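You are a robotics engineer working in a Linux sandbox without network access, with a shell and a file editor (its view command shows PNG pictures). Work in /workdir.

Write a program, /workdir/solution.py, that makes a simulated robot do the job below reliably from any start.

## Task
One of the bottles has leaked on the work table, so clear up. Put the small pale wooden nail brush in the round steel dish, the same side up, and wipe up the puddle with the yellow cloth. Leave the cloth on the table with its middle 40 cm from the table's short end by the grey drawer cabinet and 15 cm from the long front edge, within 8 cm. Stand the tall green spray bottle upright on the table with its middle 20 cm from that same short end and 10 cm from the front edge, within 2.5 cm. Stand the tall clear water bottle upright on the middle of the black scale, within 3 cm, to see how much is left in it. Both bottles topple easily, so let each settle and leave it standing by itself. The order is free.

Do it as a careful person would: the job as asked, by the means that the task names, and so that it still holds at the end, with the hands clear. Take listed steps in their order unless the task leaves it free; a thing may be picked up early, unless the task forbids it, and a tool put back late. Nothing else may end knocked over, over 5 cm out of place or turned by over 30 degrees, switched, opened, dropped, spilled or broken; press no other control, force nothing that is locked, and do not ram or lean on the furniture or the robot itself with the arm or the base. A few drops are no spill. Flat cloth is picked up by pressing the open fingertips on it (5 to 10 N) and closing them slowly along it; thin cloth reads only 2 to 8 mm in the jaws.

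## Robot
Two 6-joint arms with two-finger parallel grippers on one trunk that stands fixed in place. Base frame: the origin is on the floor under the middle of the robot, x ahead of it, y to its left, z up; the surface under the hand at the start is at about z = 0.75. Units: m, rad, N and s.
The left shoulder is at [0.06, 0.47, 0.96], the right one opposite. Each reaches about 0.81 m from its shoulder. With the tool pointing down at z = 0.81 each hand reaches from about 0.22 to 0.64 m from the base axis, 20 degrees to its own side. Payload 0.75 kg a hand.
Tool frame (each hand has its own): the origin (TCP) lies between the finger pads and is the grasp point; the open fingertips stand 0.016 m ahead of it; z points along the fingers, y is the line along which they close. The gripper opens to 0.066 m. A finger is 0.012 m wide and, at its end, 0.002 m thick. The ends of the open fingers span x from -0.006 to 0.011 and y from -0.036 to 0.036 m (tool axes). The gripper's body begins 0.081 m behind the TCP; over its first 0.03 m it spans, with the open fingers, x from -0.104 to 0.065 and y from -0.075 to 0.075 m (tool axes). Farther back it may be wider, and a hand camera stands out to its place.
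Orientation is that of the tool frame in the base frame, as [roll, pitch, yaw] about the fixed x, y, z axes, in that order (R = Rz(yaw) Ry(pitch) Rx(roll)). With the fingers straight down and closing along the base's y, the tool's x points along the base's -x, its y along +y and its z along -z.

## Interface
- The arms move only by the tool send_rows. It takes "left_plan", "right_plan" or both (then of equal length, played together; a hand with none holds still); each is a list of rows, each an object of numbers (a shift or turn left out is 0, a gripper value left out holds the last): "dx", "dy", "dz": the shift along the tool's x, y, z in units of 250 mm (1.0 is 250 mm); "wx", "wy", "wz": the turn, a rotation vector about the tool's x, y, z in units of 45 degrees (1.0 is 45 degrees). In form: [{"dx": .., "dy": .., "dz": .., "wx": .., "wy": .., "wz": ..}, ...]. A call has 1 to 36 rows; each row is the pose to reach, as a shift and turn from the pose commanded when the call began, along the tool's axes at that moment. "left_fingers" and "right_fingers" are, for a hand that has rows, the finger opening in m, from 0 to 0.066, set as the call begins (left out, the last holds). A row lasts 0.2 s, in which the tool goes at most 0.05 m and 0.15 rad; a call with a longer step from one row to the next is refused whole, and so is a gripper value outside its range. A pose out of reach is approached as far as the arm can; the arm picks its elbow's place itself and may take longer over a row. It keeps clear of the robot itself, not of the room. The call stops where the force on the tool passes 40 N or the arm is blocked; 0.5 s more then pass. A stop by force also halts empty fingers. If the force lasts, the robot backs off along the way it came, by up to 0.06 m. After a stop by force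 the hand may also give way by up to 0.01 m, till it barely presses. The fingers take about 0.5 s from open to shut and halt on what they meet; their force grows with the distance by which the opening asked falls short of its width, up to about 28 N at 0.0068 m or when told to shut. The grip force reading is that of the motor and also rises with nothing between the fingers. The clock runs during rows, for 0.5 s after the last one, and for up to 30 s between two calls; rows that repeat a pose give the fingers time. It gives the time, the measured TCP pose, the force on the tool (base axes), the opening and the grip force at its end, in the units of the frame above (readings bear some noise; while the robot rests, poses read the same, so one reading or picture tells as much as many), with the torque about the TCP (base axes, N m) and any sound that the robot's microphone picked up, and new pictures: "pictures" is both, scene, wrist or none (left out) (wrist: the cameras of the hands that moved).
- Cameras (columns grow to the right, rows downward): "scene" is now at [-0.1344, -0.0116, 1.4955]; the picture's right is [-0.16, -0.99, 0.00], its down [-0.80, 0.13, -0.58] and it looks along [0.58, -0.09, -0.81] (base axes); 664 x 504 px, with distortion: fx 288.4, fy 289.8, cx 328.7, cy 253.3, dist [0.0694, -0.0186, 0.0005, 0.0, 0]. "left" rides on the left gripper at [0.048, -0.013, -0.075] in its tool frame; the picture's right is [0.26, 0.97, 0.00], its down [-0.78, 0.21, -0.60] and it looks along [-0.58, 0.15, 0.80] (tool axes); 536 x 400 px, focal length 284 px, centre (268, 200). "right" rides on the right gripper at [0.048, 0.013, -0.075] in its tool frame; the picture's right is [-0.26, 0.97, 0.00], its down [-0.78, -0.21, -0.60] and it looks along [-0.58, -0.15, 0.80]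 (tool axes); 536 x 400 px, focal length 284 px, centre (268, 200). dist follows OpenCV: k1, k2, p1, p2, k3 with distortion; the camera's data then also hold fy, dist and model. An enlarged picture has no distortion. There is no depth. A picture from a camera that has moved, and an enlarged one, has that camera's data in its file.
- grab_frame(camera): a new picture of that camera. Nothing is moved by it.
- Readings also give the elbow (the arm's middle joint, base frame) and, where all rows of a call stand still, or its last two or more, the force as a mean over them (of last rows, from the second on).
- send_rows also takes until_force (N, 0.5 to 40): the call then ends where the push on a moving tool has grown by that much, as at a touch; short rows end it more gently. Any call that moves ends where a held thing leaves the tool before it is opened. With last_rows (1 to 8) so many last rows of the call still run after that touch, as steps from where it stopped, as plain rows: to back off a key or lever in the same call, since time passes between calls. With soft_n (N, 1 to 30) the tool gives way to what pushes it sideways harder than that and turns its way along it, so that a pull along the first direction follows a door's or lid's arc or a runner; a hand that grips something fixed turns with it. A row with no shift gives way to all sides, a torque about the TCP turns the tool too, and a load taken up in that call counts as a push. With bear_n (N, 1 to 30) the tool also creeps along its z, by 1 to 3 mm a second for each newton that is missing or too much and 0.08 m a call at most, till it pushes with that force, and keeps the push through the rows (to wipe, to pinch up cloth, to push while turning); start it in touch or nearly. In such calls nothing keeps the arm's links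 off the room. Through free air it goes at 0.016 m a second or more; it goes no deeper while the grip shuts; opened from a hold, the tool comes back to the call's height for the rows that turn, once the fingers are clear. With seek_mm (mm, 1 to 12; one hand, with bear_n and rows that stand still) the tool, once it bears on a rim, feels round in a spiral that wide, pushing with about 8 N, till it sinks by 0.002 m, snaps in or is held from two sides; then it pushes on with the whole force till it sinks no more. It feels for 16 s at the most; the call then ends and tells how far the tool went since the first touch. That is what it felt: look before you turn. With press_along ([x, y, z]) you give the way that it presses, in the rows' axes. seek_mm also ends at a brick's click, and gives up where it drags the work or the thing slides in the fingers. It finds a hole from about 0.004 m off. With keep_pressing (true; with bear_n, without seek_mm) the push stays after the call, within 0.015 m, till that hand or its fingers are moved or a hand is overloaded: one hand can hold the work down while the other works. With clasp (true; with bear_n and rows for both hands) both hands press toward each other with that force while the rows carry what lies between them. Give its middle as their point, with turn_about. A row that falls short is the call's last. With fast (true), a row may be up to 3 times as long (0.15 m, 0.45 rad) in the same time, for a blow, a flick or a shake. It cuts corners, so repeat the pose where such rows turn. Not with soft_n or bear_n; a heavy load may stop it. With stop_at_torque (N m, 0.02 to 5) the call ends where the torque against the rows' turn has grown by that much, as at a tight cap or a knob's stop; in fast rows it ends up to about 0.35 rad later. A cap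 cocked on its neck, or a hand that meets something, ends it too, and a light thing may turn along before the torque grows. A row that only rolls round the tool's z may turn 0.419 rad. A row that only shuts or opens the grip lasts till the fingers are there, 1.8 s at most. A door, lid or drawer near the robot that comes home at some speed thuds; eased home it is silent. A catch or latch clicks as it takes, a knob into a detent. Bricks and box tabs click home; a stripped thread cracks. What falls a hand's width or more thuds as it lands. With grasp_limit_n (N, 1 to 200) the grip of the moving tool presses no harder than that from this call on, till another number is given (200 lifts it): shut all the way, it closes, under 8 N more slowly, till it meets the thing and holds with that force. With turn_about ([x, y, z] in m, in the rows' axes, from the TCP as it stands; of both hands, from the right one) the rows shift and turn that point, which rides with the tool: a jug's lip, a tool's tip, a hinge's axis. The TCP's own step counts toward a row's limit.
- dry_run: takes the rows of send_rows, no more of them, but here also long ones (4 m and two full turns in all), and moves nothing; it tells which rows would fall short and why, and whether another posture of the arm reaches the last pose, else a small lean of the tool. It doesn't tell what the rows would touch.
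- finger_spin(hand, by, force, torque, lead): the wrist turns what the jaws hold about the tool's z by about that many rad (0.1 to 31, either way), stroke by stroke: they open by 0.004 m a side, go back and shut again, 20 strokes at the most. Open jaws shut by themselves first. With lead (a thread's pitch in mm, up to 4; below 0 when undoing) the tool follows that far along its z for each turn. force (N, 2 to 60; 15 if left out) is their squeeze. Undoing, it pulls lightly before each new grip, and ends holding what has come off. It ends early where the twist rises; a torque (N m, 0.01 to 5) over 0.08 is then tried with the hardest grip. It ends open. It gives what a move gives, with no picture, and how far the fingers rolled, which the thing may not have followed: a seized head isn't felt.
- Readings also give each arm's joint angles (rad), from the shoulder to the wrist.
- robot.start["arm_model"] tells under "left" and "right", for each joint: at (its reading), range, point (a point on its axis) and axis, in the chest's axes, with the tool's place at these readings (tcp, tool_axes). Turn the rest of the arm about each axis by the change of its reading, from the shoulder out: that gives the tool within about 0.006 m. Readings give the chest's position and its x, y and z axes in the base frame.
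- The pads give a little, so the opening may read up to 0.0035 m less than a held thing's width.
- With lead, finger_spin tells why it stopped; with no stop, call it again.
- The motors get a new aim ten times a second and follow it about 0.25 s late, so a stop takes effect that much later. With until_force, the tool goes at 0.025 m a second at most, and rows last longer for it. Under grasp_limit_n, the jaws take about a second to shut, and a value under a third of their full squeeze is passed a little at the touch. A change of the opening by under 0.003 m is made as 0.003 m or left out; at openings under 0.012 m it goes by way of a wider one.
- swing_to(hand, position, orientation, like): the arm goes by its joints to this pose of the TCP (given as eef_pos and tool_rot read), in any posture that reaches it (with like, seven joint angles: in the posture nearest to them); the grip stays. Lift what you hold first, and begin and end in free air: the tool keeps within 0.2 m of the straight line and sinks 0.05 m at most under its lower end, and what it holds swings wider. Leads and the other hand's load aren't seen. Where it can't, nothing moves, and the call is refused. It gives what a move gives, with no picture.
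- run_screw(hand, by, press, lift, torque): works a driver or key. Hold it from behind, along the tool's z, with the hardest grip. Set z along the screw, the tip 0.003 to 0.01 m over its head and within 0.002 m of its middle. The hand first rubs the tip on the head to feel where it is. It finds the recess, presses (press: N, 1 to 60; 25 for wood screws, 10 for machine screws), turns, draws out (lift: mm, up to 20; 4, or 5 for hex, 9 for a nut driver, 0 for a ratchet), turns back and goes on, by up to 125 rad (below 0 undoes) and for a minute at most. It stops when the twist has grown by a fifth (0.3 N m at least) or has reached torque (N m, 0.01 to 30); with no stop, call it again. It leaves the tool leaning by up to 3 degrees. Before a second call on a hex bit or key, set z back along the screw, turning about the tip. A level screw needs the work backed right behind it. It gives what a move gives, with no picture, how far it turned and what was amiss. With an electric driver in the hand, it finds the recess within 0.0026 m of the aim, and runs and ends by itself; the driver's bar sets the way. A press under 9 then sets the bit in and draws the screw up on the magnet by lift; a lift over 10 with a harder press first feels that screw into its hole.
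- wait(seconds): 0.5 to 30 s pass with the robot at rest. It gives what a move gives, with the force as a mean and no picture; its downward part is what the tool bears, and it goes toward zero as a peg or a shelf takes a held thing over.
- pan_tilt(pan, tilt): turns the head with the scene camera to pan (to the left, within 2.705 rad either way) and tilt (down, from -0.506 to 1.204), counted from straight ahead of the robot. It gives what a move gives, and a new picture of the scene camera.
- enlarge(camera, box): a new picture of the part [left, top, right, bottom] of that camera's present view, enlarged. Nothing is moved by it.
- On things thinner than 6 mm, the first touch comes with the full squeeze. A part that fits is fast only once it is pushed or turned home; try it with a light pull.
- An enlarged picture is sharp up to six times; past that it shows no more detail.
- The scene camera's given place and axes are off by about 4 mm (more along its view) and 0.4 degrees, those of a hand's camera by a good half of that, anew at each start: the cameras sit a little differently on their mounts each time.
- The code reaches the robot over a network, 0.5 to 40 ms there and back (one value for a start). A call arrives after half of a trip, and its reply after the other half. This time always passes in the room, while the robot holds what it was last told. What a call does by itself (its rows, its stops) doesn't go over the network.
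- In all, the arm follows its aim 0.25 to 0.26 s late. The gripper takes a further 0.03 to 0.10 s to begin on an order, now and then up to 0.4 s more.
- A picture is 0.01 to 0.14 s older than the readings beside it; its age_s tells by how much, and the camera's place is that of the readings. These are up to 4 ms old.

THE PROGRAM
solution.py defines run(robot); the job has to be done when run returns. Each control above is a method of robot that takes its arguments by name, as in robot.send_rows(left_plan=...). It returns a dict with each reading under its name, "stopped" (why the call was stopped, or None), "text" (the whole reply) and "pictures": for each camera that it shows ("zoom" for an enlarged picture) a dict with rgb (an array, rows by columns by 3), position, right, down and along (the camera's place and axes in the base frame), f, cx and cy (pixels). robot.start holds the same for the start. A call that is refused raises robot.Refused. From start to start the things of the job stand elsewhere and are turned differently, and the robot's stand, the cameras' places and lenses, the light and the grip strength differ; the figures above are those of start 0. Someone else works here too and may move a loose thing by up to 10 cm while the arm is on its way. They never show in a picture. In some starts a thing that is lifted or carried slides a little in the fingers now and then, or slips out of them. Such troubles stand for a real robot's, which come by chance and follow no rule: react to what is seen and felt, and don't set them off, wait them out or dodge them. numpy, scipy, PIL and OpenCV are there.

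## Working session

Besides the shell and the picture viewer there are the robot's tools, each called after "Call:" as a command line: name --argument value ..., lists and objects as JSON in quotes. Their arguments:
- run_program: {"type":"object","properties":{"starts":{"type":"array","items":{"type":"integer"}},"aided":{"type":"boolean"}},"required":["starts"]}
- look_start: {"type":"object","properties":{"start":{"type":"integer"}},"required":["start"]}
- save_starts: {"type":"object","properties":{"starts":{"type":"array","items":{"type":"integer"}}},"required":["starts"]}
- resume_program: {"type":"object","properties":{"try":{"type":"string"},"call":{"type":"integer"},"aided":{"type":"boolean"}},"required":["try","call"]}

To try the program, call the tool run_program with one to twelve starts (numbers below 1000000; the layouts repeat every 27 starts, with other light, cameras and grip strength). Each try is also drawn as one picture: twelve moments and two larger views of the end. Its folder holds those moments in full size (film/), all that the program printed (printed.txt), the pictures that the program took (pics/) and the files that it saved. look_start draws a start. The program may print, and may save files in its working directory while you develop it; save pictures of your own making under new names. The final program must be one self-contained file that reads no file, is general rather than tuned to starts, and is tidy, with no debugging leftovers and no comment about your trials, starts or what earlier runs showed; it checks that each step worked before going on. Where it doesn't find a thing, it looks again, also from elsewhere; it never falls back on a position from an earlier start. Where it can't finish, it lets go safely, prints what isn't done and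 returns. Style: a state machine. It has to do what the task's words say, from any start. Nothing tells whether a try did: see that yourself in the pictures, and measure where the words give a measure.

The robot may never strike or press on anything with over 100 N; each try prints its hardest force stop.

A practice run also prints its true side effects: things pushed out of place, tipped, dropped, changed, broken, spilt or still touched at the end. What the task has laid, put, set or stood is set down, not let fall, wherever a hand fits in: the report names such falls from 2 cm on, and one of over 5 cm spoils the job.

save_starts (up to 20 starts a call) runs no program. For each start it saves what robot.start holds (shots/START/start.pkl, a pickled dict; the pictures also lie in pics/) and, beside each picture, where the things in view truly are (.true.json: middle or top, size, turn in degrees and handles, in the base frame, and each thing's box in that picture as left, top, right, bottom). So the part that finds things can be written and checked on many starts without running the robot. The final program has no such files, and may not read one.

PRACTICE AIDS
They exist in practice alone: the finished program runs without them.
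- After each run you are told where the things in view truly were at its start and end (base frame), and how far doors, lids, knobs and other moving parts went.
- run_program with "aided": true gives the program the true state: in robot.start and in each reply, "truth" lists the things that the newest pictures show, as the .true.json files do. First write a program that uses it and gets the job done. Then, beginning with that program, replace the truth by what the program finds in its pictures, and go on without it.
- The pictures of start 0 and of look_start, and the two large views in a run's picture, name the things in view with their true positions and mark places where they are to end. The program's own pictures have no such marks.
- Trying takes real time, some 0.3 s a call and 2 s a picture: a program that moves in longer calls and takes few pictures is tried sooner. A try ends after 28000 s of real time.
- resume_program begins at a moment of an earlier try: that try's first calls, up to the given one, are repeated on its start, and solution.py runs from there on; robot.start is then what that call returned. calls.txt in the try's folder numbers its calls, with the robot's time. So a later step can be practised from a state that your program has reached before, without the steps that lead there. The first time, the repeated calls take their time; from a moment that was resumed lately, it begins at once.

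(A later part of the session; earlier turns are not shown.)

```bash
cd /workdir && cat src/2_*.py
```

```text
# -------------------------------------------------------------------------------------- vision

# hue in degrees, saturation and value, each from and to
COLOURS = {
    'yellow': ((49, 70), (135, 255), (90, 255)),
    'orange': ((26, 49), (135, 255), (110, 255)),
    'green': ((115, 175), (90, 255), (30, 255)),
    'white': ((-30, 330), (0, 70), (135, 255)),
    'pale': ((31, 110), (18, 108), (125, 255)),
    'cloth': ((50, 80), (85, 190), (70, 255)),
    'black': ((120, 290), (0, 140), (1, 70)),
    'reddish': ((-30, 30), (35, 255), (1, 255)),
    'wood': ((-12, 27), (95, 255), (65, 255)),
}


class Grid:
    """A level raster over the table: rows run toward the robot, columns to its right."""
    FAR, NEAR, LEFT, RIGHT = 0.82, 0.12, 0.60, -0.56

    def __init__(self, cell):
        self.cell = cell
        self.shape = (round((self.FAR - self.NEAR) / cell), round((self.LEFT - self.RIGHT) / cell))

    def points(self, rows, columns, z=TABLE_Z):
        x, y = self.FAR - self.cell * np.asarray(rows), self.LEFT - self.cell * np.asarray(columns)
        return np.stack([x, y, np.full_like(x, z)], axis=-1)

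    def plane(self, z=TABLE_Z):
        return self.points(*np.indices(self.shape), z)


FINE, COARSE = Grid(0.001), Grid(0.002)


class View:
    """A picture without distortion, and where it was taken from. Black stands for hidden."""

    def __init__(self, rgb, position, axes, focal, centre):
        self.rgb, self.position, self.axes, self.focal, self.centre = rgb, position, axes, focal, centre
        self.masks = {}

    @staticmethod
    def of(picture):
        return View(np.maximum(picture['rgb'], 1), np.array(picture['position']),
                    np.array([picture['right'], picture['down'], picture['along']]),
                    picture['f'], np.array([picture['cx'], picture['cy']]) - 0.5)

    @staticmethod
    def joined(tiles, focal=900.0, size=(1700, 700)):
        """One view out of enlarged parts of the head camera's, without the robot's deck."""
        centre = np.array([size[0] / 2, size[1] * 0.68])
        rgb = np.zeros((size[1], size[0], 3), np.uint8)
        for tile in tiles:
            scale = focal / tile.focal
            cv2.warpAffine(tile.rgb, np.c_[scale * np.eye(2), centre - scale * tile.centre], size,
                           rgb, cv2.INTER_LINEAR, cv2.BORDER_TRANSPARENT)
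        view = View(rgb, tiles[0].position, tiles[0].axes, focal, centre)
        deck = view.outline(box(0.0, DECK_FRONT + 0.004, 0.6, DECK_Z, DECK_Z))
        cv2.fillConvexPoly(rgb, deck, (0, 0, 0), cv2.LINE_8, 4)
        return view

    def moved(self, rotation, shift):
        return View(self.rgb, self.position + shift, self.axes @ rotation.T, self.focal, self.centre)

    def without(self, things):
        rgb = self.rgb.copy()
        for thing in filter(None, things):
            hull = self.outline(thing.bulk)
            cv2.fillConvexPoly(rgb, hull, (0, 0, 0), cv2.LINE_8, 4)
            cv2.polylines(rgb, [hull], True, (0, 0, 0), 7, cv2.LINE_8, 4)
        return View(rgb, self.position, self.axes, self.focal, self.centre)

    def project(self, points):
        q = (np.asarray(points) - self.position) @ self.axes.T
        return self.centre + self.focal * q[..., :2] / np.maximum(q[..., 2:], 0.01)

    def outline(self, points):
        """The hull of some points, in sixteenths of a pixel."""
        return cv2.convexHull(np.int32(16 * np.clip(self.project(points), -1500, 2000)))[:, 0]

    def rays(self, pixels):
        rays = (np.asarray(pixels, float) - self.centre) / self.focal @ self.axes[:2] + self.axes[2]
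        return rays / np.linalg.norm(rays, axis=-1, keepdims=True)

    def on_plane(self, pixels, z):
        rays = self.rays(pixels)
        return self.position + rays * (z - self.position[2]) / np.minimum(rays[..., 2:], -0.01)

    def sample(self, image, points):
        return cv2.remap(image, self.project(points).astype(np.float32), None, cv2.INTER_LINEAR)

    @cached_property
    def shown(self):
        return cv2.erode(np.uint8(self.rgb.all(axis=2)), np.ones((5, 5)))

    @cached_property
    def smooth(self):
        return cv2.GaussianBlur(np.float32(self.rgb), (0, 0), 0.7)

    @cached_property
    def hsv(self):
        hsv = cv2.cvtColor(self.smooth, cv2.COLOR_RGB2HSV)
        hsv[..., 0] = (hsv[..., 0] + 30) % 360 - 30
        hsv[..., 1] *= 255
        return hsv

    def mask(self, colour, blur=0.0):
        if (colour, blur) not in self.masks:
            mask = cv2.inRange(self.hsv, *zip(*COLOURS[colour])) & self.shown
            self.masks[colour, blur] = cv2.GaussianBlur(np.float32(mask), (0, 0), blur) if blur else mask
        return self.masks[colour, blur]

    def telling(self, colour):
        """Where the colour would be recognised: not hidden, and not in too deep a shade for it."""
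        if colour not in self.masks:
            self.masks[colour] = self.shown & (self.mask('reddish') | (self.hsv[..., 2] >= COLOURS[colour][2][0]))
        return self.masks[colour]

    @cached_property
    def grain(self):
        """Landmarks on the bare table top: their places and their descriptors."""
        plane = FINE.plane()
        grey = cv2.cvtColor(self.sample(self.rgb, plane), cv2.COLOR_RGB2GRAY)
        grey = cv2.createCLAHE(2.0, (12, 12)).apply(grey)
        bare = cv2.morphologyEx(self.sample(self.mask('reddish'), plane), cv2.MORPH_CLOSE, disc(7))
        bare = cv2.erode(bare, disc(9))
        left, top, width, height = cv2.boundingRect(bare)
        if min(width, height) < 20:
            return np.zeros((0, 3)), None
        window = np.s_[top:top + height, left:left + width]
        marks, descriptors = cv2.SIFT_create(contrastThreshold=0.01).detectAndCompute(grey[window], bare[window])
        columns, rows = np.array([mark.pt for mark in marks]).reshape(-1, 2).T
        return FINE.points(top + rows, left + columns), descriptors


class Balance:
    """Evens out one camera's brightness and colour cast, by the wood in all its views so far."""
    WOOD = np.array([138.0, 76.0, 59.0])

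    def __init__(self):
        self.samples = []

    def __call__(self, view):
        colours = view.sample(view.rgb, COARSE.plane()[100:280:2, 80:480:2]).reshape(-1, 3)
        colours = colours[colours[:, 0] > np.maximum(1.15 * colours[:, 1:].max(axis=1), 30)]
        if len(colours) > 1500:
            self.samples.append(np.median(colours, axis=0))
        gains = self.WOOD / np.median(self.samples or [self.WOOD], axis=0)
        trace('gains', gains, len(colours))
        rgb = np.uint8(np.clip(np.ceil(view.rgb * np.float32(gains)), 0, 255))
        return View(rgb, view.position, view.axes, view.focal, view.centre)


def disc(size):
    return cv2.getStructuringElement(cv2.MORPH_ELLIPSE, (size, size))


def blobs(mask, thinnest):
    """A mask for each connected part of a mask, the largest first."""
    _, labels, stats, _ = cv2.connectedComponentsWithStats(
        cv2.morphologyEx(np.uint8(mask), cv2.MORPH_OPEN, disc(thinnest)))
    for label in 1 + np.argsort(-stats[1:, cv2.CC_STAT_AREA]):
        yield np.uint8(labels == label)


def likeness(view, thing):
    """How well a thing's parts, drawn into the view, overlap the colours there: 0 to 1."""
    parts = sorted(((colour, thing.placed(points)) for colour, points in thing.kind.parts),
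                   key=lambda part: -np.linalg.norm(part[1].mean(axis=0) - view.position))
    outlines = [(colour, view.outline(points)) for colour, points in parts]
    total = weight = 0.0
    for colour in dict(outlines):
        own = np.vstack([hull for c, hull in outlines if c == colour]) // 16
        low = np.clip(own.min(axis=0) - 12, 0, view.rgb.shape[1::-1])
        high = np.clip(own.max(axis=0) + 12, 0, view.rgb.shape[1::-1])
        if (high - low).min() < 16:
            continue
        drawn = np.zeros((high - low)[::-1], np.uint8)
        for c, hull in outlines:
            cv2.fillConvexPoly(drawn, np.int32(hull - 16 * low), int(c == colour), cv2.LINE_8, 4)
        window = np.s_[low[1]:high[1], low[0]:high[0]]
        seen = view.mask(colour, 1.5)[window]
        whole, area = np.count_nonzero(drawn), np.count_nonzero(drawn & view.telling(colour)[window])
        shared = float((drawn * seen).sum())
        total += np.sqrt(whole) * shared / (max(area, 0.6 * whole, 1) + float(seen.sum()) - shared)
        weight += np.sqrt(whole)
    return total / max(weight, 1.0)


def fitted(view, guess):
    """The likeness and the thing, shifted and turned from a guess till it fits the view best."""
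    steps = np.diag([0.008, 0.008, 0.15])[:3 if guess.kind.symmetry else 2]

    def varied(x):
        dx, dy, spin = x @ steps
        return Thing(guess.kind, guess.foot + [dx, dy, 0.0], guess.yaw + spin)

    x = np.zeros(len(steps))
    for size in (1.0, -0.4):
        simplex = x + size * np.vstack([0 * x, np.eye(len(x))])
        x = minimize(lambda v: -likeness(view, varied(v)), x, method='Nelder-Mead',
                     options={'initial_simplex': simplex, 'xatol': 0.03, 'fatol': 1.0}).x
    return likeness(view, varied(x)), varied(x)


def slide(first, later, thing):
    """How far a held thing has moved down between two views from the hand that holds it."""
    drops = np.arange(-0.004, 0.036, 0.001)
    shared, either = np.zeros((2, len(drops)))
    for colour, points in thing.kind.parts:
        part = thing.placed(points)
        around = cv2.fillConvexPoly(np.zeros_like(first.shown), first.outline(part), 1, cv2.LINE_8, 4)
        rows, columns = 3 * np.argwhere((cv2.dilate(around, disc(31)) & first.telling(colour))[::3, ::3]).T
        if len(rows):
            distance = np.linalg.norm(part.mean(axis=0) - first.position)
            moved = first.position + distance * first.rays(np.c_[columns, rows]) - drops[:, None, None] * UP
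            was, now = first.mask(colour, 1.5)[rows, columns], first.sample(later.mask(colour, 1.5), moved)
            telling = first.sample(later.telling(colour), moved)
            shared += (telling * np.minimum(was, now)).sum(axis=1)
            either += (telling * np.maximum(was, now)).sum(axis=1)
    trace('slide', drops[np.argmax(shared / np.maximum(either, 1.0))] * 1e3, np.max(shared / np.maximum(either, 1.0)))
    return max(drops[np.argmax(shared / np.maximum(either, 1.0))], 0.0)


def find_thing(view, kind, support=None):
    """The best fit of a kind of thing to the blobs of its first colour, or None.

    It stands on `support` where its place in the view allows that, else on the table."""
    colour, points = kind.parts[0]
    middle = (points.min(axis=0) + points.max(axis=0)) / 2
    yaws = np.arange(0.0, 2 * np.pi / kind.symmetry, np.pi / 8) if kind.symmetry else [0.0]
    guesses = []
    for blob in islice(blobs(view.mask(colour), 7), 10):
        pixel = np.argwhere(blob).mean(axis=0)[::-1]
        floor = TABLE_Z + (support.kind.seat if support else 0.0)
        if support and support.gaps(view.on_plane(pixel, floor + middle[2])) > -0.01:
            floor = TABLE_Z
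        spot = at_height(view.on_plane(pixel, floor + middle[2]), floor)
        guesses += [Thing(kind, spot - about_z(yaw) @ at_height(middle, 0.0), yaw) for yaw in yaws]
    guesses.sort(key=lambda guess: -likeness(view, guess))
    score, thing = max((fitted(view, guess) for guess in guesses[:4]),
                       key=lambda fit: fit[0], default=(0.0, None))
    trace('find', kind.name, score)
    return thing if score >= kind.least_likeness else None


def find_dish(view):
    """The dish, by the circle of its rim, or None."""
    plane = COARSE.plane(TABLE_Z + DISH_RIM)
    top = cv2.GaussianBlur(view.sample(view.smooth, plane), (0, 0), 0.7)
    shown = np.float32(cv2.erode(view.sample(view.shown, plane), disc(5)))
    slope = cv2.Sobel(top, -1, 1, 0) + 1j * cv2.Sobel(top, -1, 0, 1)
    edges = shown * (slope ** 2).sum(axis=2) / ((np.abs(slope) ** 2).sum(axis=2) + 70.0 ** 2)
    radius = DISH.half_size[0] / COARSE.cell
    span = np.arange(-round(radius) - 4, round(radius) + 5)
    offsets = span[None, :] + 1j * span[:, None]
    ring = np.exp(-0.5 * (np.abs(offsets) - radius) ** 2)
    ring /= ring.sum()
    rim = ring * np.exp(2j * np.angle(offsets))

    def summed(image, kernel):
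        return cv2.filter2D(np.float32(image), -1, np.float32(kernel), borderType=cv2.BORDER_CONSTANT)

    score = (summed(edges.real, rim.real) + summed(edges.imag, rim.imag)) / np.maximum(summed(shown, ring), 0.7)
    row, column = np.unravel_index(score.argmax(), score.shape)
    trace('find', 'dish', score.max())
    return Thing(DISH, COARSE.points(row, column)) if score.max() >= 0.45 else None


def find_cloth(view):
    """The points of the table that the cloth covers, or None."""
    top = view.sample(view.mask('cloth'), COARSE.plane(TABLE_Z + 0.005))
    blob = next(blobs(cv2.morphologyEx(top, cv2.MORPH_CLOSE, disc(3)), 7), None)
    if blob is None or blob.sum() * COARSE.cell ** 2 < 0.003:
        return None
    return COARSE.points(*np.nonzero(blob))


def find_clutter(view):
    """Points on top of whatever small or flat things lie on the table."""
    plane = COARSE.plane()
    covered = cv2.morphologyEx(view.sample(view.shown & ~view.mask('reddish'), plane), cv2.MORPH_OPEN, disc(7))
    return plane[::3, ::3][covered[::3, ::3] > 0] + 0.02 * UP


def find_liquid(view):
    """The points of each wet spot, the largest first: sharply greyer than the wood around it."""
    plane = FINE.plane()
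    greyness = view.sample(view.smooth[..., 2] / (view.smooth[..., 0] + 1), plane)
    wood, shown = view.sample(view.mask('wood'), plane) > 0, view.sample(view.shown, plane) > 0
    if not wood.any():
        return []
    wet = (view.sample(view.mask('reddish'), plane) > 0) & (greyness > np.median(greyness[wood]) + 0.19)
    spots = []
    for blob in islice(blobs(wet, 6), 60):
        around = (cv2.dilate(blob, disc(11)) > cv2.dilate(blob, disc(5))) & shown
        if not around.any() or wood[around].mean() < 0.7:
            continue
        if np.median(greyness[blob > 0]) - np.median(greyness[around]) > 0.18:
            spots.append(FINE.points(*np.nonzero(blob)))
    return spots


def find_edge(view, inside, outward, length):
    """Where the wood ends and the grey of the room begins, going from a point on the table in
    about the direction `outward`: a point on the edge and the direction square to it, or None."""
    reach = np.arange(0.0, 0.4, 0.001)[:, None, None]
    along = np.linspace(-length / 2, length / 2, 120)[None, :, None]
    angles = outward + np.radians(np.arange(-8.0, 8.1, 0.25))
    red, blue = view.smooth[..., 0], view.smooth[..., 2]
    masks = np.float32(np.dstack([(blue > 0.88 * red) & (blue > 40), view.mask('wood') > 0]))
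    grey, wood = np.array([view.sample(masks, inside + reach * direction(angle) + along * direction(angle + np.pi / 2))
                           .mean(axis=1) for angle in angles]).transpose(2, 0, 1)
    wood_beyond = sliding_window_view(wood[:, 8:], 30, axis=1).max(axis=2)
    rise = (grey[:, 4:-33] - grey[:, :-37]) * (wood_beyond < 0.15)      # a lamp's glare has wood beyond it
    trace('edge', rise.max())
    clear = rise.max(axis=0) > 0.33
    if not clear.any():
        return None
    first = clear.argmax()
    nearest = rise[:, first:first + 6]
    row, column = np.unravel_index(nearest.argmax(), nearest.shape)
    return inside + reach[first + column + 2].item() * direction(angles[row]), angles[row]


def uncovered(before, now):
    """Whether a place that something covered in one view is bare in a later one."""
    plane = COARSE.plane()
    covered = before.sample(before.shown & ~before.mask('reddish'), plane)
    blob = next(blobs(covered & now.sample(now.mask('wood'), plane), 5), None)
    trace('uncovered', 0 if blob is None else blob.sum() * COARSE.cell ** 2 * 1e4)
    return blob is not None and blob.sum() * COARSE.cell ** 2 > 0.0006


def locate_camera(view, chart):
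    """A hand camera's view, moved so that it agrees with the head camera's, or None."""
    (seen, descriptors), (known, known_descriptors) = view.grain, chart.grain
    if min(len(seen), len(known)) < 25:
        return None
    pairs = np.array([(a.queryIdx, a.trainIdx)
                      for a, b in cv2.BFMatcher().knnMatch(descriptors, known_descriptors, k=2)
                      if a.distance < 0.85 * b.distance], int).reshape(-1, 2)
    pairs = pairs[apart(seen[pairs[:, 0]], known[pairs[:, 1]]) < 0.07]
    if len(pairs) < 25:
        return None
    pixels, points = view.project(seen[pairs[:, 0]]), known[pairs[:, 1]]
    _, agree = cv2.findHomography(points[:, :2].copy(), pixels, cv2.RANSAC, 2.0)
    if agree is None or agree.sum() < 25:
        return None
    pixels, points = pixels[agree[:, 0] > 0], points[agree[:, 0] > 0]

    def misfit(x):
        return np.r_[(view.moved(turn(x[:3]), x[3:]).project(points) - pixels).ravel(),
                     x[:3] / 0.03, x[3:] / 0.005]

    x = least_squares(misfit, np.zeros(6), loss='soft_l1', f_scale=0.5).x
    trace('marks', len(points))
    if np.linalg.norm(x[:3]) > 0.17 or np.linalg.norm(x[3:]) > 0.03:
        return None
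    return view.moved(turn(x[:3]), x[3:])
```

```bash
cd /workdir && cat src/3_arm.py src/4_plan.py
```

```text
# --------------------------------------------------------------------------------------- robot

TRAVEL_Z = 1.05                 # the fingertips pass over both bottles at this height of the tool
FREE, SLOW, GENTLE = (0.04, 0.12), (0.015, 0.08), (0.012, 0.07)     # shift and turn in one row


class Trouble(Exception):
    """A step has not worked. The job goes on from a fresh look at the table."""


class Link:
    """The robot's controls, and its newest readings."""

    def __init__(self, robot):
        self.robot, self.readings = robot, dict(robot.start)

    def __call__(self, control, **arguments):
        try:
            reply = getattr(self.robot, control)(**arguments)
        except self.robot.Refused as refusal:
            raise Trouble(f'{control} was refused: {refusal}') from refusal
        self.readings.update(reply)
        return reply


class Head:
    """The head camera, turned to the table once and for all."""
    STRIPS = ((0.18, 0.62), (-0.2, 0.22), (-0.56, -0.16))

    def __init__(self, link):
        self.link, self.balance = link, Balance()
        self.whole = View.of(link('pan_tilt', pan=0.0, tilt=0.95)['pictures']['scene'])

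    def look(self):
        tiles = []
        for strip in self.STRIPS:
            pixels = self.whole.project(list(product((0.19, 0.86), strip, [TABLE_Z])))
            corners = np.clip([pixels.min(axis=0), pixels.max(axis=0)], 0, self.whole.rgb.shape[1::-1])
            reply = self.link('enlarge', camera='scene', box=[int(c) for c in corners.ravel()])
            tiles.append(View.of(reply['pictures']['zoom']))
        return self.balance(View.joined(tiles))


class Arm:
    """One arm. Poses are true ones: the readings with their measured error taken off."""
    UPPER_ARM, FOREARM, HAND, THICKNESS = 0.3058, 0.3001, 0.1997, 0.04
    REACH = 0.578                       # of the wrist; farther out, friction reads as an overload
    PLAY = np.array([0.021, 0.008])     # how far friction keeps shoulder and elbow behind their aims
    # lowest and highest corners, in the tool's axes: fingertips, fingers, gripper body
    BOXES = np.array([[[-0.008, -0.036, -0.03], [0.012, 0.036, 0.016]],
                      [[-0.02, -0.06, -0.081], [0.02, 0.06, -0.03]],
                      [[-0.104, -0.075, -0.2], [0.065, 0.075, -0.078]]])

    def __init__(self, link, side):
        self.link, self.side, self.balance = link, side, Balance()
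        self.shoulder = np.add(link.readings['chest position'], link.readings['arm_model'][side]['point'][1])
        self.rest = Pose.of_tool([0.33, 0.44 * np.sign(self.shoulder[1]), 1.12], 0.0)
        self.error = np.zeros((2, 3))       # turn and shift, in axes that swing with the arm
        self.lead = np.zeros(2)             # of the aims of shoulder and elbow, within their play

    # where it is

    @property
    def gap(self):
        return self.link.readings[f'{self.side}_finger_gap']

    @property
    def reading(self):
        return Pose(np.array(self.link.readings[f'{self.side}_eef_pos']),
                    Rotation.from_euler('xyz', self.link.readings[f'{self.side}_tool_rot']).as_matrix())

    @property
    def pose(self):
        return self.with_error(self.reading, 1)

    def swing(self, pose):
        return bearing(pose.p - self.shoulder)

    def roll(self, pose):
        return wrapped(pose.heading - self.swing(pose))

    def with_error(self, pose, sign):
        twist, shift = sign * self.error @ about_z(self.swing(pose)).T
        return Pose(pose.p + shift, turn(twist) @ pose.R)

    def look(self, chart):
        """The hand camera's view and whether the grain was matched, which renews the error."""
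        raw = self.balance(View.of(self.link('grab_frame', camera=self.side)['pictures'][self.side]))
        read, pose = self.reading, self.pose
        rotation = pose.R @ read.R.T
        view = raw.moved(rotation, pose.p + rotation @ (raw.position - read.p) - raw.position)
        located = locate_camera(view, chart)
        if located:
            view, rotation = located, located.axes.T @ raw.axes
            shift = view.position + rotation @ (read.p - raw.position) - read.p
            self.error = np.array([turn_vector(rotation), shift]) @ about_z(self.swing(read))
        trace('look', self.side, located is not None, np.degrees(self.error[0]), self.error[1] * 1e3)
        return view, located is not None

    # what it can do

    def span(self, pose):
        """From the shoulder to the wrist."""
        return pose.p - self.HAND * pose.R[:, 2] - self.shoulder

    def pitches(self, pose):
        """The rise of the upper arm, and the inner angle of the elbow."""
        span, a, b = self.span(pose), self.UPPER_ARM, self.FOREARM
        c = np.linalg.norm(span)
        angles = np.arccos(np.clip([(a * a + c * c - b * b) / (2 * a * c),
                                    (a * a + b * b - c * c) / (2 * a * b)], -1.0, 1.0))
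        return angles + [np.arcsin(span[2] / c), 0.0]

    def elbow(self, pose):
        rise = self.pitches(pose)[0]
        return self.shoulder + self.UPPER_ARM * (np.cos(rise) * direction(bearing(self.span(pose)))
                                                 + np.sin(rise) * UP)

    def reaches(self, pose):
        pose = self.with_error(pose, -1)
        span = self.span(pose)
        if not 0.2 < np.linalg.norm(span) < self.REACH or abs(wrapped(pose.heading - bearing(span))) > 2.6:
            return False
        upper_arm = self.elbow(pose) - self.shoulder
        return upper_arm[2] > 0.058 and 0.3 < np.arccos((span - upper_arm) @ pose.R[:, 2] / self.FOREARM) < 2.1

    def strain(self, pose):
        """A cost for being stretched out, leaning, and rolled away from the arm's own direction."""
        return (12 * max(np.linalg.norm(self.span(pose)) - 0.54, 0.0)
                + 0.6 * np.arccos(min(-pose.R[2, 2], 1.0))
                + 0.1 * self.roll(pose) ** 2)

    def drawn_in(self, pose):
        """The pose, moved level toward the shoulder as far as it must to be in reach."""
        span = self.span(self.with_error(pose, -1))
        most = np.sqrt(max((self.REACH - 0.003) ** 2 - span[2] ** 2, 0.0))
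        return Pose(pose.p - max(np.hypot(*span[:2]) - most, 0.0) * direction(bearing(span)), pose.R)

    def over(self, pose):
        """The pose drawn back along the fingers to the travelling height."""
        back = max(TRAVEL_Z - pose.p[2], 0.0) / pose.R[2, 2]
        return self.drawn_in(Pose(pose.p + back * pose.R[:, 2], pose.R))

    def clearance(self, pose, points):
        """The least distance of the hand and the arm from some points."""
        local = ((points - pose.p) @ pose.R)[:, None]
        outside = np.maximum(np.maximum(self.BOXES[:, 0] - local, local - self.BOXES[:, 1]), 0.0)
        least, elbow = np.sqrt((outside ** 2).sum(axis=2).min()), self.elbow(pose)
        for end in (self.shoulder, self.shoulder + self.span(pose)):
            link = end - elbow
            part = np.clip((points - elbow) @ link / (link @ link), 0.0, 1.0)
            distances = np.linalg.norm(points - elbow - part[:, None] * link, axis=1)
            least = min(least, distances.min() - self.THICKNESS)
        return least

    # moving

    def led(self, pose, lead):
        """The pose with shoulder and elbow turned on by a lead."""
        axis = direction(bearing(self.span(pose)) - np.pi / 2)
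        for pivot, angle in ((self.elbow(pose), lead[1]), (self.shoulder, lead[0])):
            rotation = turn(angle * axis)
            pose = Pose(pivot + rotation @ (pose.p - pivot), rotation @ pose.R)
        return pose

    def send(self, start, aims, fingers=None, **options):
        """Takes the commanded pose, which is `start`, through aims."""
        if fingers is not None:
            options[f'{self.side}_fingers'] = fingers
        aims = in_steps([start, *aims], 0.048, 0.145)
        for first in range(0, len(aims), 36):
            base = aims[first - 1] if first else start
            rows = [np.r_[(aim.p - base.p) @ base.R / 0.25, turn_vector(base.R.T @ aim.R) / (np.pi / 4)]
                    for aim in aims[first:first + 36]]
            if 'bear_n' in options:
                options['press_along'] = (-UP @ base.R).tolist()
            plan = [dict(zip(('dx', 'dy', 'dz', 'wx', 'wy', 'wz'), row.tolist())) for row in rows]
            reply = self.link('send_rows', **{f'{self.side}_plan': plan}, **options)
            if reply['stopped']:
                self.lead = np.zeros(2)
                raise Trouble(f'the {self.side} arm was stopped: {reply["stopped"]}')

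    def follow(self, poses, **options):
        """Goes through poses, one in each row. Where a joint turns back, its aim crosses its play."""
        lead, pitches, aims = self.lead, self.pitches(self.reading), []
        for pose in poses:
            aim = self.with_error(pose, -1)
            lead = np.clip(lead + 10 * (self.pitches(aim) - pitches), -self.PLAY, self.PLAY)
            pitches = self.pitches(aim)
            aims.append(self.led(aim, lead))
        self.send(self.led(self.reading, self.lead), aims, **options)
        self.lead = np.clip(lead + pitches - self.pitches(self.reading), -self.PLAY, self.PLAY)
        trace('at', self.side, self.pose.p, (self.pose.p - poses[-1].p) * 1e3, self.gap)

    def press(self, poses, force, **options):
        """Goes through poses while the tool creeps down till it bears with a force."""
        self.send(self.reading, [self.with_error(pose, -1) for pose in poses], bear_n=force, **options)
        self.lead = self.PLAY * np.sign(self.pitches(self.reading.raised(-0.01)) - self.pitches(self.reading))
        trace('at', self.side, self.pose.p, (self.pose.p - poses[-1].p) * 1e3, self.gap)

    def move(self, *path, pace=FREE, **options):
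        self.follow(in_steps([self.pose, *path], *pace) + [path[-1]], **options)

    def glide(self, goal):
        """Moves with a soft start and end, for a load that swings or topples."""
        start = self.pose
        count = start.steps_to(goal, *GENTLE) + 2
        self.follow([start.toward(goal, (1 - np.cos(np.pi * (i + 1) / count)) / 2) for i in range(count)])

    def settle_at(self, goal, tolerance=0.002):
        """Moves, and then makes up for what the soft joints have left."""
        for _ in range(5):
            self.move(goal, pace=SLOW)
            if np.linalg.norm(self.pose.p - goal.p) < tolerance:
                break
        if np.linalg.norm(self.pose.p - goal.p) > tolerance + 0.008:
            raise Trouble(f'the {self.side} hand does not get to its place')

    def grip(self, opening, seconds, force=200.0):
        self.follow([self.pose] * round(seconds / 0.2), fingers=opening, grasp_limit_n=force)

    def touch_down(self, force):
        """Sinks till the tool, or what it holds, bears on something."""
        for rows in [12] + [8] * 12:
            pose = self.pose
            self.press([pose] * rows, force)
            if pose.p[2] - self.pose.p[2] < 0.001:
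                return
        raise Trouble(f'the {self.side} hand finds nothing to bear on')

    def rise(self):
        """Goes up to the travelling height: straight up as far as the arm reaches."""
        pose = self.pose
        if pose.p[2] < TRAVEL_Z - 0.02:
            heights = np.linspace(0.0, TRAVEL_Z - pose.p[2], int((TRAVEL_Z - pose.p[2]) / 0.03) + 2)
            self.move(*[self.drawn_in(pose.raised(height)) for height in heights[1:]])

    def travel(self, goal, **options):
        """Goes to a high pose over everything on the table, rolling the way that the wrist can."""
        self.rise()
        halfway = self.pose.toward(goal, 0.5)
        roll = (self.link.readings[f'{self.side}_joint angles'][-1] + self.roll(goal)) / 2
        path = [self.pose, Pose.of_tool(halfway.p, self.swing(halfway) + roll), goal]
        self.move(*[self.drawn_in(pose) for pose in in_steps(path, 0.035, 0.11)], **options)

    def park(self):
        if np.linalg.norm(self.pose.p - self.rest.p) > 0.05:
            self.travel(self.rest)


# ------------------------------------------------------------------------------------ planning

DECK_EDGE = np.array([[DECK_FRONT, y, DECK_Z] for y in np.arange(-0.6, 0.6, 0.015)])
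MARGINS = (0.03, 0.018, 0.008)          # room left to other things: the widest that can be had
LEANS = (0.0, 0.15, -0.15, 0.3, -0.3, 0.45, -0.45, 0.55)
PINCH_Z = TABLE_Z + CLOTH.grip[2]


@dataclass(frozen=True)
class Move:
    """How a thing gets somewhere: the tool's poses as it takes it, carries it and lets it go."""
    arm: Arm
    thing: Thing
    goal: Thing
    grasp: Pose
    route: list
    release: Pose
    cost: float


def obstacles(things, lowest=0.016):
    points = np.vstack([DECK_EDGE] + [thing.bulk for thing in things])
    return points[points[:, 2] > TABLE_Z + lowest]


def way_down(arm, grasp):
    """The poses on the way to a grasp: high up, where the hand looks, just short of it, at it."""
    short = Pose(grasp.p - 0.045 * grasp.R[:, 2], grasp.R)
    looking = arm.drawn_in(Pose(grasp.p - 0.065 * grasp.R[:, 2] - 0.02 * direction(grasp.heading), grasp.R))
    return [arm.over(looking), looking, short, grasp]


def is_clear(arm, path, points, margin):
    poses = path[:1] + in_steps(path, 0.03, 0.2)
    return all(map(arm.reaches, poses)) and all(arm.clearance(pose, points) >= margin for pose in poses[1:])


def carried(thing, grasp, pose):
    """Where a thing that was taken at `grasp` is with the tool at `pose`."""
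    spin = pose.heading - grasp.heading
    return Thing(thing.kind, pose.p + about_z(spin) @ (thing.foot - grasp.p), thing.yaw + spin)


def find_route(arm, thing, grasp, release, others, margin):
    """A level way for a held thing, straight or by one corner, clear of the others; or None."""
    height = max(grasp.p[2], release.p[2]) + thing.kind.lift
    start, end = (Pose(at_height(pose.p, height), pose.R) for pose in (grasp, release))
    if thing.kind is CLOTH:
        start = arm.drawn_in(start)
    points = obstacles(others, thing.kind.passes)
    in_the_way = points[points[:, 0] > DECK_FRONT]

    def room(pose):
        return carried(thing, grasp, pose).gaps(in_the_way).min(initial=1.0)

    needed = min(margin, room(start) - 0.002, room(end) - 0.002)
    if room(end) < 0.005 and thing.kind is not CLOTH:
        return None
    if not (is_clear(arm, [grasp, start], points, margin) and is_clear(arm, [end, release], points, margin)):
        return None
    halfway = start.toward(end, 0.5)
    corners = [Pose(halfway.p + size * direction(angle), halfway.R)
               for size in (0.04, 0.08, 0.13) for angle in np.arange(8) * np.pi / 4]
    for route in [[start, end]] + [[start, corner, end] for corner in corners]:
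        if (all(room(pose) >= needed for pose in in_steps(route, 0.015, 0.2))
                and is_clear(arm, route, points, margin)):
            return route
    return None


def stretches(move, clutter, others):
    """The route in short stretches, each end just high enough for what lies beneath: its pose, and
    whether the thing could be set down there on the bare table."""
    kind = move.thing.kind
    beneath = np.vstack([clutter] + [thing.bulk for thing in others if thing.kind.bulk[:, 2].max() < kind.passes])
    poses = move.route[:1] + in_steps(move.route, 0.03, 0.3)
    floors = [beneath[carried(move.thing, move.grasp, pose).gaps(beneath) < 0.018, 2].max(initial=TABLE_Z)
              for pose in poses]
    return [(Pose(at_height(pose.p, max(floors[max(i - 1, 0):i + 2]) + kind.lift + kind.grip[2]), pose.R),
             floors[i] == TABLE_Z) for i, pose in enumerate(poses)]


def plan_move(arms, thing, foot, others, margins=MARGINS):
    """The easiest way for either arm to take a thing and stand it at `foot`, or None."""
    kind = thing.kind
    headings = thing.yaw + np.arange(0.0, 2 * np.pi, np.pi if kind.symmetry else np.pi / 6)
    options = []
    for arm, heading, lean in product(arms, headings, LEANS):
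        grasp = Pose.of_tool(thing.placed(kind.grip), heading, lean)
        if not arm.reaches(grasp):
            continue
        for spin in np.arange(-9, 10) * 0.3:
            goal = Thing(kind, foot, thing.yaw + spin)
            release = Pose(goal.placed(kind.grip), about_z(spin) @ grasp.R)
            if arm.reaches(release):
                cost = arm.strain(grasp) + arm.strain(release) + 0.15 * abs(spin)
                options.append(Move(arm, thing, goal, grasp, [], release, cost))
    options.sort(key=lambda move: move.cost)
    points = obstacles(others)
    for margin in margins:
        approachable, routes_tried = {}, 0
        for move in options:
            arm, key = move.arm, id(move.grasp)
            if key not in approachable:
                approachable[key] = is_clear(arm, way_down(arm, move.grasp), points, margin)
            if not approachable[key] or not is_clear(arm, way_down(arm, move.release), points, margin):
                continue
            route = find_route(arm, thing, move.grasp, move.release, others, margin)
            if route:
                return replace(move, route=route, cost=move.cost + 20 * (MARGINS[0] - margin))
            routes_tried += 1
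            if routes_tried == 25:
                break
    return None


def free_spots(chart, table, wet):
    """Places on the bare table with room for a thing to stand, and a cost for being wet."""
    plane = COARSE.plane()
    bare = cv2.morphologyEx(chart.sample(chart.mask('reddish'), plane), cv2.MORPH_CLOSE, disc(5))
    roomy = cv2.distanceTransform(bare, cv2.DIST_L2, 5) * COARSE.cell > 0.05
    spots = plane[::12, ::12][roomy[::12, ::12]]
    spots = spots[table.from_front(spots) > 0.07]
    return [(spot, 0.0 if wet is None else 30 * max(0.055 - apart(spot, wet).min(initial=1.0), 0.0))
            for spot in spots]


def plan_wipe(arms, cloth, wet, goal, others):
    """A pinch on the cloth, and the way to carry it to where it wipes the wet place; or None."""
    middle = cloth[apart(cloth, cloth.mean(axis=0)).argmin()]
    points = obstacles(others)
    stroke_ends = [at_height(point, PINCH_Z) for point in (*wet, goal)]
    for margin, arm in product(MARGINS, arms):
        swing = bearing(middle - arm.shoulder)
        nearer = [cloth[apart(cloth, middle - back * direction(swing)).argmin()] for back in (0.0, 0.02, 0.035)]
        pinches = [Pose.of_tool(at_height(point, PINCH_Z), swing + roll, lean)
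                   for point, roll, lean in product(nearer, (0.0, 0.5, -0.5, 1.0, -1.0), LEANS)]
        pinches.sort(key=lambda pose: arm.strain(pose) + 8 * apart(pose.p, middle))
        pinch = next((pose for pose in pinches if is_clear(arm, way_down(arm, pose), points, margin)), None)
        if pinch is None:
            continue
        thing = Thing(CLOTH, at_height(pinch.p, TABLE_Z))
        wipes = [Pose.of_tool(stroke_ends[0], heading, lean)
                 for heading, lean in product(np.arange(-8, 8) * np.pi / 8, LEANS)]
        for wipe in sorted(wipes, key=arm.strain):
            if all(is_clear(arm, [Pose(end, wipe.R)] * 2, points, margin) for end in stroke_ends):
                route = find_route(arm, thing, pinch, wipe, others, margin)
                if route:
                    return Move(arm, thing, Thing(CLOTH, goal), pinch, route, wipe, 0.0)
    return None
```

```bash
cd /workdir && cat src/5_job.py
```

```text
# ----------------------------------------------------------------------------------------- job

SPRAY_PLACE, CLOTH_PLACE = (0.20, 0.10), (0.40, 0.15)       # from the short end, from the front edge
# where the hands look from for what the head does not see: side, x, y, heading, lean
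LOOKOUTS = (('left', 0.42, 0.14, 1.57, 0.0), ('left', 0.36, 0.26, -3.0, 0.35),
            ('left', 0.42, 0.36, -0.2, 0.0), ('left', 0.30, 0.12, -0.3, 0.0),
            ('right', 0.30, -0.22, 0.3, 0.0), ('left', 0.25, 0.40, -1.2, 0.0))
MOST_TRIES = 7                  # for each thing
MOST_WIPES = 6


class Job:
    """The state machine. Each state is a method that returns the next state."""

    def __init__(self, robot):
        self.link = Link(robot)
        self.arms = {side: Arm(self.link, side) for side in ('left', 'right')}
        self.head = None
        self.chart = None           # the head camera's view at the last survey
        self.table = None
        self.things = {}            # by kind, as last seen
        self.cloth = None           # the points of the table under the cloth
        self.puddle = None          # the points of the puddle as first seen
        self.wet = None             # the points that are still to be wiped
        self.move = None            # the move under way
        self.holding = False
        self.grip_view = None       # the hand's view just after the fingers closed
        self.way_back = []          # the poses that lead a held thing back to where it can stand
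        self.let_slip = set()       # the kinds that were not set down at the end of their last move
        self.tries = Counter()

    def run(self):
        state = self.survey
        while state:
            trace('state', state.__name__)
            try:
                state = state()
            except Trouble as trouble:
                print(f'{state.__name__}: {trouble}')
                self.tries['trouble'] += 1
                state = self.recover if self.tries['trouble'] < 25 else self.finish()

    # what is known

    def others(self, kind):
        return [thing for thing in self.things.values() if thing.kind is not kind]

    def goal_of(self, kind):
        """Where the foot of a thing belongs, or None if that place has not been seen."""
        if kind is WATER and SCALE in self.things:
            scale = self.things[SCALE]
            away = direction(scale.yaw) * np.sign(np.cos(scale.yaw))
            return scale.foot + PAN_OFFSET * away + SCALE.seat * UP
        if kind is BRUSH and DISH in self.things:
            return self.things[DISH].foot + DISH.seat * UP
        if kind in (SPRAY, CLOTH) and self.table:
            return self.table.spot(*(SPRAY_PLACE if kind is SPRAY else CLOTH_PLACE))
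        return None

    def is_in_place(self, kind):
        goal = self.goal_of(kind)
        if kind is CLOTH:
            return goal is not None and self.cloth is not None and apart(self.cloth.mean(axis=0), goal) < 0.05
        tolerance = {WATER: 0.015, SPRAY: 0.015, BRUSH: 0.03}[kind]
        return goal is not None and kind in self.things and apart(self.things[kind].foot, goal) < tolerance

    def is_dry(self):
        return self.wet is not None and not len(self.wet)

    def views(self):
        """The head camera's view, then for as long as more are asked for, the hands' views."""
        yield self.chart
        lookouts = [(self.arms[side], Pose.of_tool([x, y, TRAVEL_Z], heading, lean))
                    for side, x, y, heading, lean in LOOKOUTS]
        if self.move and self.table:
            lookouts.insert(0, (self.move.arm, way_down(self.move.arm, self.move.release)[0]))
        for arm, pose in lookouts:
            self.make_room_for(arm)
            arm.travel(pose)
            view, located = arm.look(self.chart)
            if located:
                yield view

    def make_room_for(self, arm):
        for other in self.arms.values():
            if other is not arm:
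                other.park()

    def find_things(self, view):
        """Adds what a view shows of the things that are still missing."""
        def find(kind, finder):
            thing = self.things.get(kind) or finder()
            if thing:
                self.things[kind] = thing

        find(SCALE, lambda: find_thing(view.without([find_thing(view, WATER)]), SCALE))
        find(WATER, lambda: find_thing(view, WATER, self.things.get(SCALE)))
        find(SPRAY, lambda: find_thing(view, SPRAY))
        rest = view.without([self.things.get(WATER), self.things.get(SPRAY)])
        find(DISH, lambda: find_dish(rest))
        find(BRUSH, lambda: find_thing(rest, BRUSH, self.things.get(DISH)))
        if self.cloth is None:
            self.cloth = find_cloth(rest)
        if self.puddle is None:
            spots = find_liquid(view.without(self.things.values()))
            if spots and len(spots[0]) * FINE.cell ** 2 > 0.0008:
                self.puddle = self.wet = spots[0]

    def find_table(self, view):
        """The short end from the head camera's view; the front edge, which the deck can hide from
        the head, from a hand's."""
        end = find_edge(self.chart, np.array([0.42, 0.22, TABLE_Z]), np.pi / 2, 0.36)
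        if end is None or view is self.chart:
            return
        inward = end[1] - np.pi / 2
        front = find_edge(view, at_height([0.42, view.position[1] + 0.05 * np.sign(view.axes[2, 1])], TABLE_Z),
                          inward + np.pi, 0.16)
        if front:
            self.table = Table(end[0] + ((front[0] - end[0]) @ direction(inward)) * direction(inward), inward)
            trace('table', self.table)

    def check_unmoved(self, held=None):
        """Looks with the head and the hand, and returns the hand's view.

        The dish mirrors what passes over it, so it is judged by its rim alone."""
        (near, located), now, dish = self.move.arm.look(self.chart), self.head.look(), self.things.get(DISH)
        rims = [find_dish(view) for view in ([now, near] if located else [now]) if dish]
        if (uncovered(self.chart.without([held, dish]), now)
                or any(0.015 < apart(rim.foot, dish.foot) < 0.13 for rim in rims if rim)):
            raise Trouble('something on the table has been moved')
        return near

    # states: looking and deciding

    def survey(self):
        for arm in self.arms.values():
            arm.rise()
        for arm in self.arms.values():
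            arm.park()
        self.head = self.head or Head(self.link)
        self.chart = self.head.look()
        remembered, self.things, self.cloth = self.things, {}, None
        for view in self.views():
            self.find_things(view)
            if not self.table:
                self.find_table(view)
            if len(self.things) == 5 and self.table and self.cloth is not None and self.puddle is not None:
                break
        self.things = remembered | self.things
        trace('things', {t.kind.name: (t.foot, np.degrees(t.yaw)) for t in self.things.values()})
        return self.choose

    def choose(self):
        waiting = [kind for kind in (WATER, BRUSH, SPRAY)
                   if kind in self.things and self.goal_of(kind) is not None and self.tries[kind] < MOST_TRIES
                   and (kind in self.let_slip or not self.is_in_place(kind))]
        for kind in waiting:
            self.move = self.plan_direct(kind) or self.plan_detour(kind)
            if self.move:
                self.tries[self.move.thing.kind] += 1
                return self.approach
        cloth_left = not self.is_in_place(CLOTH) or (not self.is_dry() and self.tries['wipe'] < MOST_WIPES)
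        if cloth_left and self.cloth is not None and self.table and self.tries[CLOTH] < MOST_TRIES:
            goal = self.goal_of(CLOTH)
            strokes = self.strokes(self.puddle) if self.puddle is not None else [goal]
            self.move = plan_wipe(self.arms.values(), self.cloth, strokes[::4], goal, self.others(CLOTH))
            if self.move:
                self.tries[CLOTH] += 1
                return self.pinch
        return self.finish

    def plan_direct(self, kind):
        return plan_move(self.arms.values(), self.things[kind], self.goal_of(kind), self.others(kind))

    def plan_detour(self, kind):
        """A move after which a thing can be taken to its goal: of another thing to its own goal, or
        else of the thing itself or one in its way to a free spot."""
        if not self.table or self.is_in_place(kind):
            return None
        goal = self.goal_of(kind)
        movers = [mover for mover in dict.fromkeys((kind, SPRAY, BRUSH, WATER))
                  if mover in self.things and self.tries[mover] < MOST_TRIES]

        def best_of(mover, spots):
            found = []
            for spot, cost in spots:
                first = plan_move(self.arms.values(), self.things[mover], spot, self.others(mover))
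                if first:
                    then = self.things | {mover: first.goal}
                    second = plan_move(self.arms.values(), then.pop(kind), goal, then.values())
                    found += [(cost + first.cost + second.cost, first)] if second else []
                if len(found) == 12:
                    break
            return min(found, key=lambda entry: entry[0])[1] if found else None

        def near_spots(mover):
            foot = self.things[mover].foot
            spots = [(spot, cost + 2 * apart(spot, foot) + apart(spot, goal if mover is kind else foot))
                     for spot, cost in free_spots(self.chart, self.table, self.wet) if 0.04 < apart(spot, foot) < 0.3]
            return sorted(spots, key=lambda entry: entry[1])[:80]

        choices = [(mover, [(self.goal_of(mover), 0.0)]) for mover in movers
                   if mover is not kind and self.goal_of(mover) is not None and not self.is_in_place(mover)]
        choices += [(mover, near_spots(mover)) for mover in movers]
        return next(filter(None, (best_of(*choice) for choice in choices)), None)

    # states: moving a bottle or the brush

    def arrive(self):
        """Brings the hand down to where it looks at the thing, unless something has been moved."""
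        arm = self.move.arm
        trace('move', self.move.thing.kind.name, arm.side, self.move.grasp.p, self.move.grasp.heading,
              np.arccos(-self.move.grasp.R[2, 2]), self.move.release.p, self.move.release.heading, len(self.move.route), self.move.cost)
        self.make_room_for(arm)
        high, looking, _, _ = way_down(arm, self.move.grasp)
        arm.travel(high, fingers=self.move.thing.kind.opening)
        self.check_unmoved()
        arm.move(looking)

    def refit(self):
        """Finds the thing in the hand's view and shifts the grasp with it; returns by how much."""
        move = self.move
        score, thing = fitted(move.arm.look(self.chart)[0], move.thing)
        shift = apart(thing.foot, move.thing.foot)
        trace('refit', score, (thing.foot - move.thing.foot) * 1e3, np.degrees(thing.yaw - move.thing.yaw))
        if score < 0.4 or shift > 0.015 or abs(thing.yaw - move.thing.yaw) > 0.25:
            raise Trouble(f'the {thing.kind.name} is no longer where it was')
        self.move = replace(move, thing=thing, grasp=Pose(thing.placed(thing.kind.grip),
                                                          about_z(thing.yaw - move.thing.yaw) @ move.grasp.R))
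        return shift

    def approach(self):
        """Closes in on the thing till two looks in a row agree, and puts the fingers round it."""
        arm, kind = self.move.arm, self.move.thing.kind
        self.arrive()
        self.refit()
        for _ in range(5):
            arm.settle_at(way_down(arm, self.move.grasp)[2], 0.004)
            if self.refit() < 0.003:
                arm.settle_at(self.move.grasp)
                return self.grasp
        raise Trouble(f'the {kind.name} does not stand still')

    def grasp(self):
        arm, thing = self.move.arm, self.move.thing
        score, seen = fitted(arm.look(self.chart)[0], thing)
        trace('last', score, (seen.foot - thing.foot) * 1e3, np.degrees(seen.yaw - thing.yaw))
        if score < 0.25 or apart(seen.foot, thing.foot) > 0.025:
            raise Trouble(f'the {thing.kind.name} is not between the fingers')
        del self.things[thing.kind]
        arm.grip(0.0, 1.6, min(thing.kind.squeeze, 15.0))
        arm.grip(0.0, 0.4, thing.kind.squeeze)
        self.check_grip()
        self.holding, self.way_back = True, []
        self.grip_view = arm.look(self.chart)[0]
        self.let_slip.add(thing.kind)
        return self.carry

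    def has_grip(self):
        arm, kind = self.move.arm, self.move.thing.kind
        return arm.gap > 0.0008 if kind is CLOTH else abs(arm.gap - kind.grip_width) < 0.006

    def check_grip(self):
        if not self.has_grip():
            raise Trouble(f'the {self.move.thing.kind.name} is not in the fingers')

    def carry(self):
        """Takes the thing along just over the table, in short stretches with a look after each."""
        arm, move, slid = self.move.arm, self.move, 0.0
        clutter = find_clutter(self.chart.without([move.thing, *self.things.values()]))
        for pose, over_bare_table in stretches(move, clutter, self.things.values()):
            for _ in range(4):
                arm.glide(pose.raised(slid))
                self.check_grip()
                if arm.pose.p[2] > pose.p[2] + slid - 0.004:
                    break
            if apart(arm.pose.p, pose.p) > 0.02:
                raise Trouble(f'the {arm.side} hand does not get along its way')
            self.way_back.insert(0, pose.raised(slid))
            slid = slide(self.grip_view, self.check_unmoved(move.thing), move.thing)
            if slid > 0.006 and over_bare_table:
                self.way_back = []
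                raise Trouble(f'the {move.thing.kind.name} has slid in the fingers')
        self.move = replace(move, release=move.release.raised(slid))
        return self.set_down

    def set_down(self):
        arm, release = self.move.arm, self.move.release
        arm.glide(release.raised(0.008))
        self.check_grip()
        arm.touch_down(3)
        self.check_grip()
        trace('down', (arm.pose.p - release.p) * 1e3)
        if arm.pose.p[2] > release.p[2] + 0.018:
            raise Trouble(f'something is in the way under the {self.move.thing.kind.name}')
        self.let_slip.discard(self.move.thing.kind)
        self.let_go()
        return self.survey

    def let_go(self):
        """Loosens the fingers, lets the thing settle between them, and withdraws along them."""
        arm, kind = self.move.arm, self.move.thing.kind
        self.holding = False
        arm.grip(min(max(kind.grip_width + 0.01, arm.gap), kind.opening), 1.2)
        arm.grip(kind.opening, 1.0)
        high, looking, short, _ = way_down(arm, arm.pose)
        arm.move(short, pace=SLOW)
        arm.move(looking, high)

    # states: the cloth

    def strokes(self, wet):
        """A spiral out from the middle of the wet points, kept off the deck and the table's edge."""
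        middle = wet.mean(axis=0)
        size = np.clip(np.percentile(apart(wet, middle), 95), 0.02, 0.05)
        angles = np.arange(0.0, 5 * np.pi, 0.25)
        spiral = middle + np.array([min(angle / (3 * np.pi), 1.0) * size * direction(angle) for angle in angles])
        spiral += np.maximum(0.035 - self.table.from_front(spiral), 0.0)[:, None] * direction(self.table.inward)
        spiral[:, 0] = np.maximum(spiral[:, 0], DECK_FRONT + 0.03)
        return spiral

    def pinch(self):
        arm, grasp = self.move.arm, self.move.grasp
        self.arrive()
        arm.settle_at(grasp.raised(0.012), 0.004)
        view = arm.look(self.chart)[0]
        under = view.sample(view.mask('cloth'), at_height(grasp.p, TABLE_Z) + rings((0.0, 0.01, 0.01))[None])
        trace('under', under.mean())
        if under.mean() < 0.5:
            raise Trouble('the cloth is no longer where it was')
        arm.touch_down(6)
        arm.press([arm.pose] * 10, 6, fingers=0.0, grasp_limit_n=20)
        arm.grip(0.0, 0.4)
        self.check_grip()
        self.holding, self.way_back = True, []
        arm.move(arm.pose.raised(0.05), self.move.route[0], pace=SLOW)
        self.check_grip()
        arm.move(*self.move.route[1:], pace=SLOW)
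        return self.lay_down if self.wet is None or self.is_dry() else self.wipe

    def lower_cloth(self, point):
        arm, axes = self.move.arm, self.move.release.R
        arm.move(Pose(at_height(point, self.move.route[-1].p[2]), axes), pace=SLOW)
        self.check_grip()
        arm.look(self.chart)
        arm.settle_at(Pose(at_height(point, PINCH_Z + 0.015), axes), 0.006)

    def wipe(self):
        """Lays the cloth on the liquid to soak, then rubs it round."""
        arm, strokes = self.move.arm, self.strokes(self.wet)
        self.tries['wipe'] += 1
        self.lower_cloth(strokes[0])
        arm.touch_down(5)
        for part in np.array_split(strokes, 3):
            pose = arm.pose
            path = [Pose(at_height(point, pose.p[2]), self.move.release.R) for point in part]
            arm.press(in_steps([pose, *path], 0.014, 0.1), 5)
            self.check_grip()
        return self.inspect

    def inspect(self):
        """Holds the cloth aside and looks for what is left of the puddle."""
        arm, middle = self.move.arm, self.puddle.mean(axis=0)
        lifted = Pose(at_height(arm.pose.p, self.move.route[-1].p[2]), self.move.release.R)
        aside = Pose(at_height(middle + 0.16 * direction(self.table.inward), lifted.p[2]), lifted.R)
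        arm.move(lifted, arm.drawn_in(aside), pace=SLOW)
        self.check_grip()
        spots = [spot for spot in find_liquid(self.head.look().without(self.things.values()))
                 if apart(spot.mean(axis=0), middle) < 0.11]
        self.wet = np.vstack([np.zeros((0, 3))] + spots)
        trace('wet', [(len(s), s.mean(axis=0)) for s in spots])
        return self.wipe if spots and self.tries['wipe'] < MOST_WIPES else self.lay_down

    def lay_down(self):
        arm = self.move.arm
        self.lower_cloth(self.move.goal.foot)
        arm.touch_down(3)
        self.let_go()
        return self.survey

    # states: after trouble, and the end

    def recover(self):
        """Sets down what is still held, frees the fingers and leaves the things at rest."""
        if not self.move:
            return self.survey
        arm = self.move.arm
        if self.holding and self.has_grip():
            while self.way_back:
                arm.glide(self.way_back.pop(0))
                self.check_grip()
            arm.touch_down(3)
        if self.holding or arm.pose.p[2] < TRAVEL_Z - 0.02:
            self.let_go()
        return self.survey

    def finish(self):
        if self.holding:
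            with suppress(Trouble):
                self.recover()
        for arm in self.arms.values():
            with suppress(Trouble):
                arm.park()
        undone = [f'the {kind.name} is not in its place' for kind in (BRUSH, SPRAY, WATER, CLOTH)
                  if not self.is_in_place(kind)]
        if not self.is_dry():
            undone.append('the puddle is not wiped up')
        print('Not done: ' + '; '.join(undone) + '.' if undone else 'The job is done.')


def run(robot):
    Job(robot).run()
```

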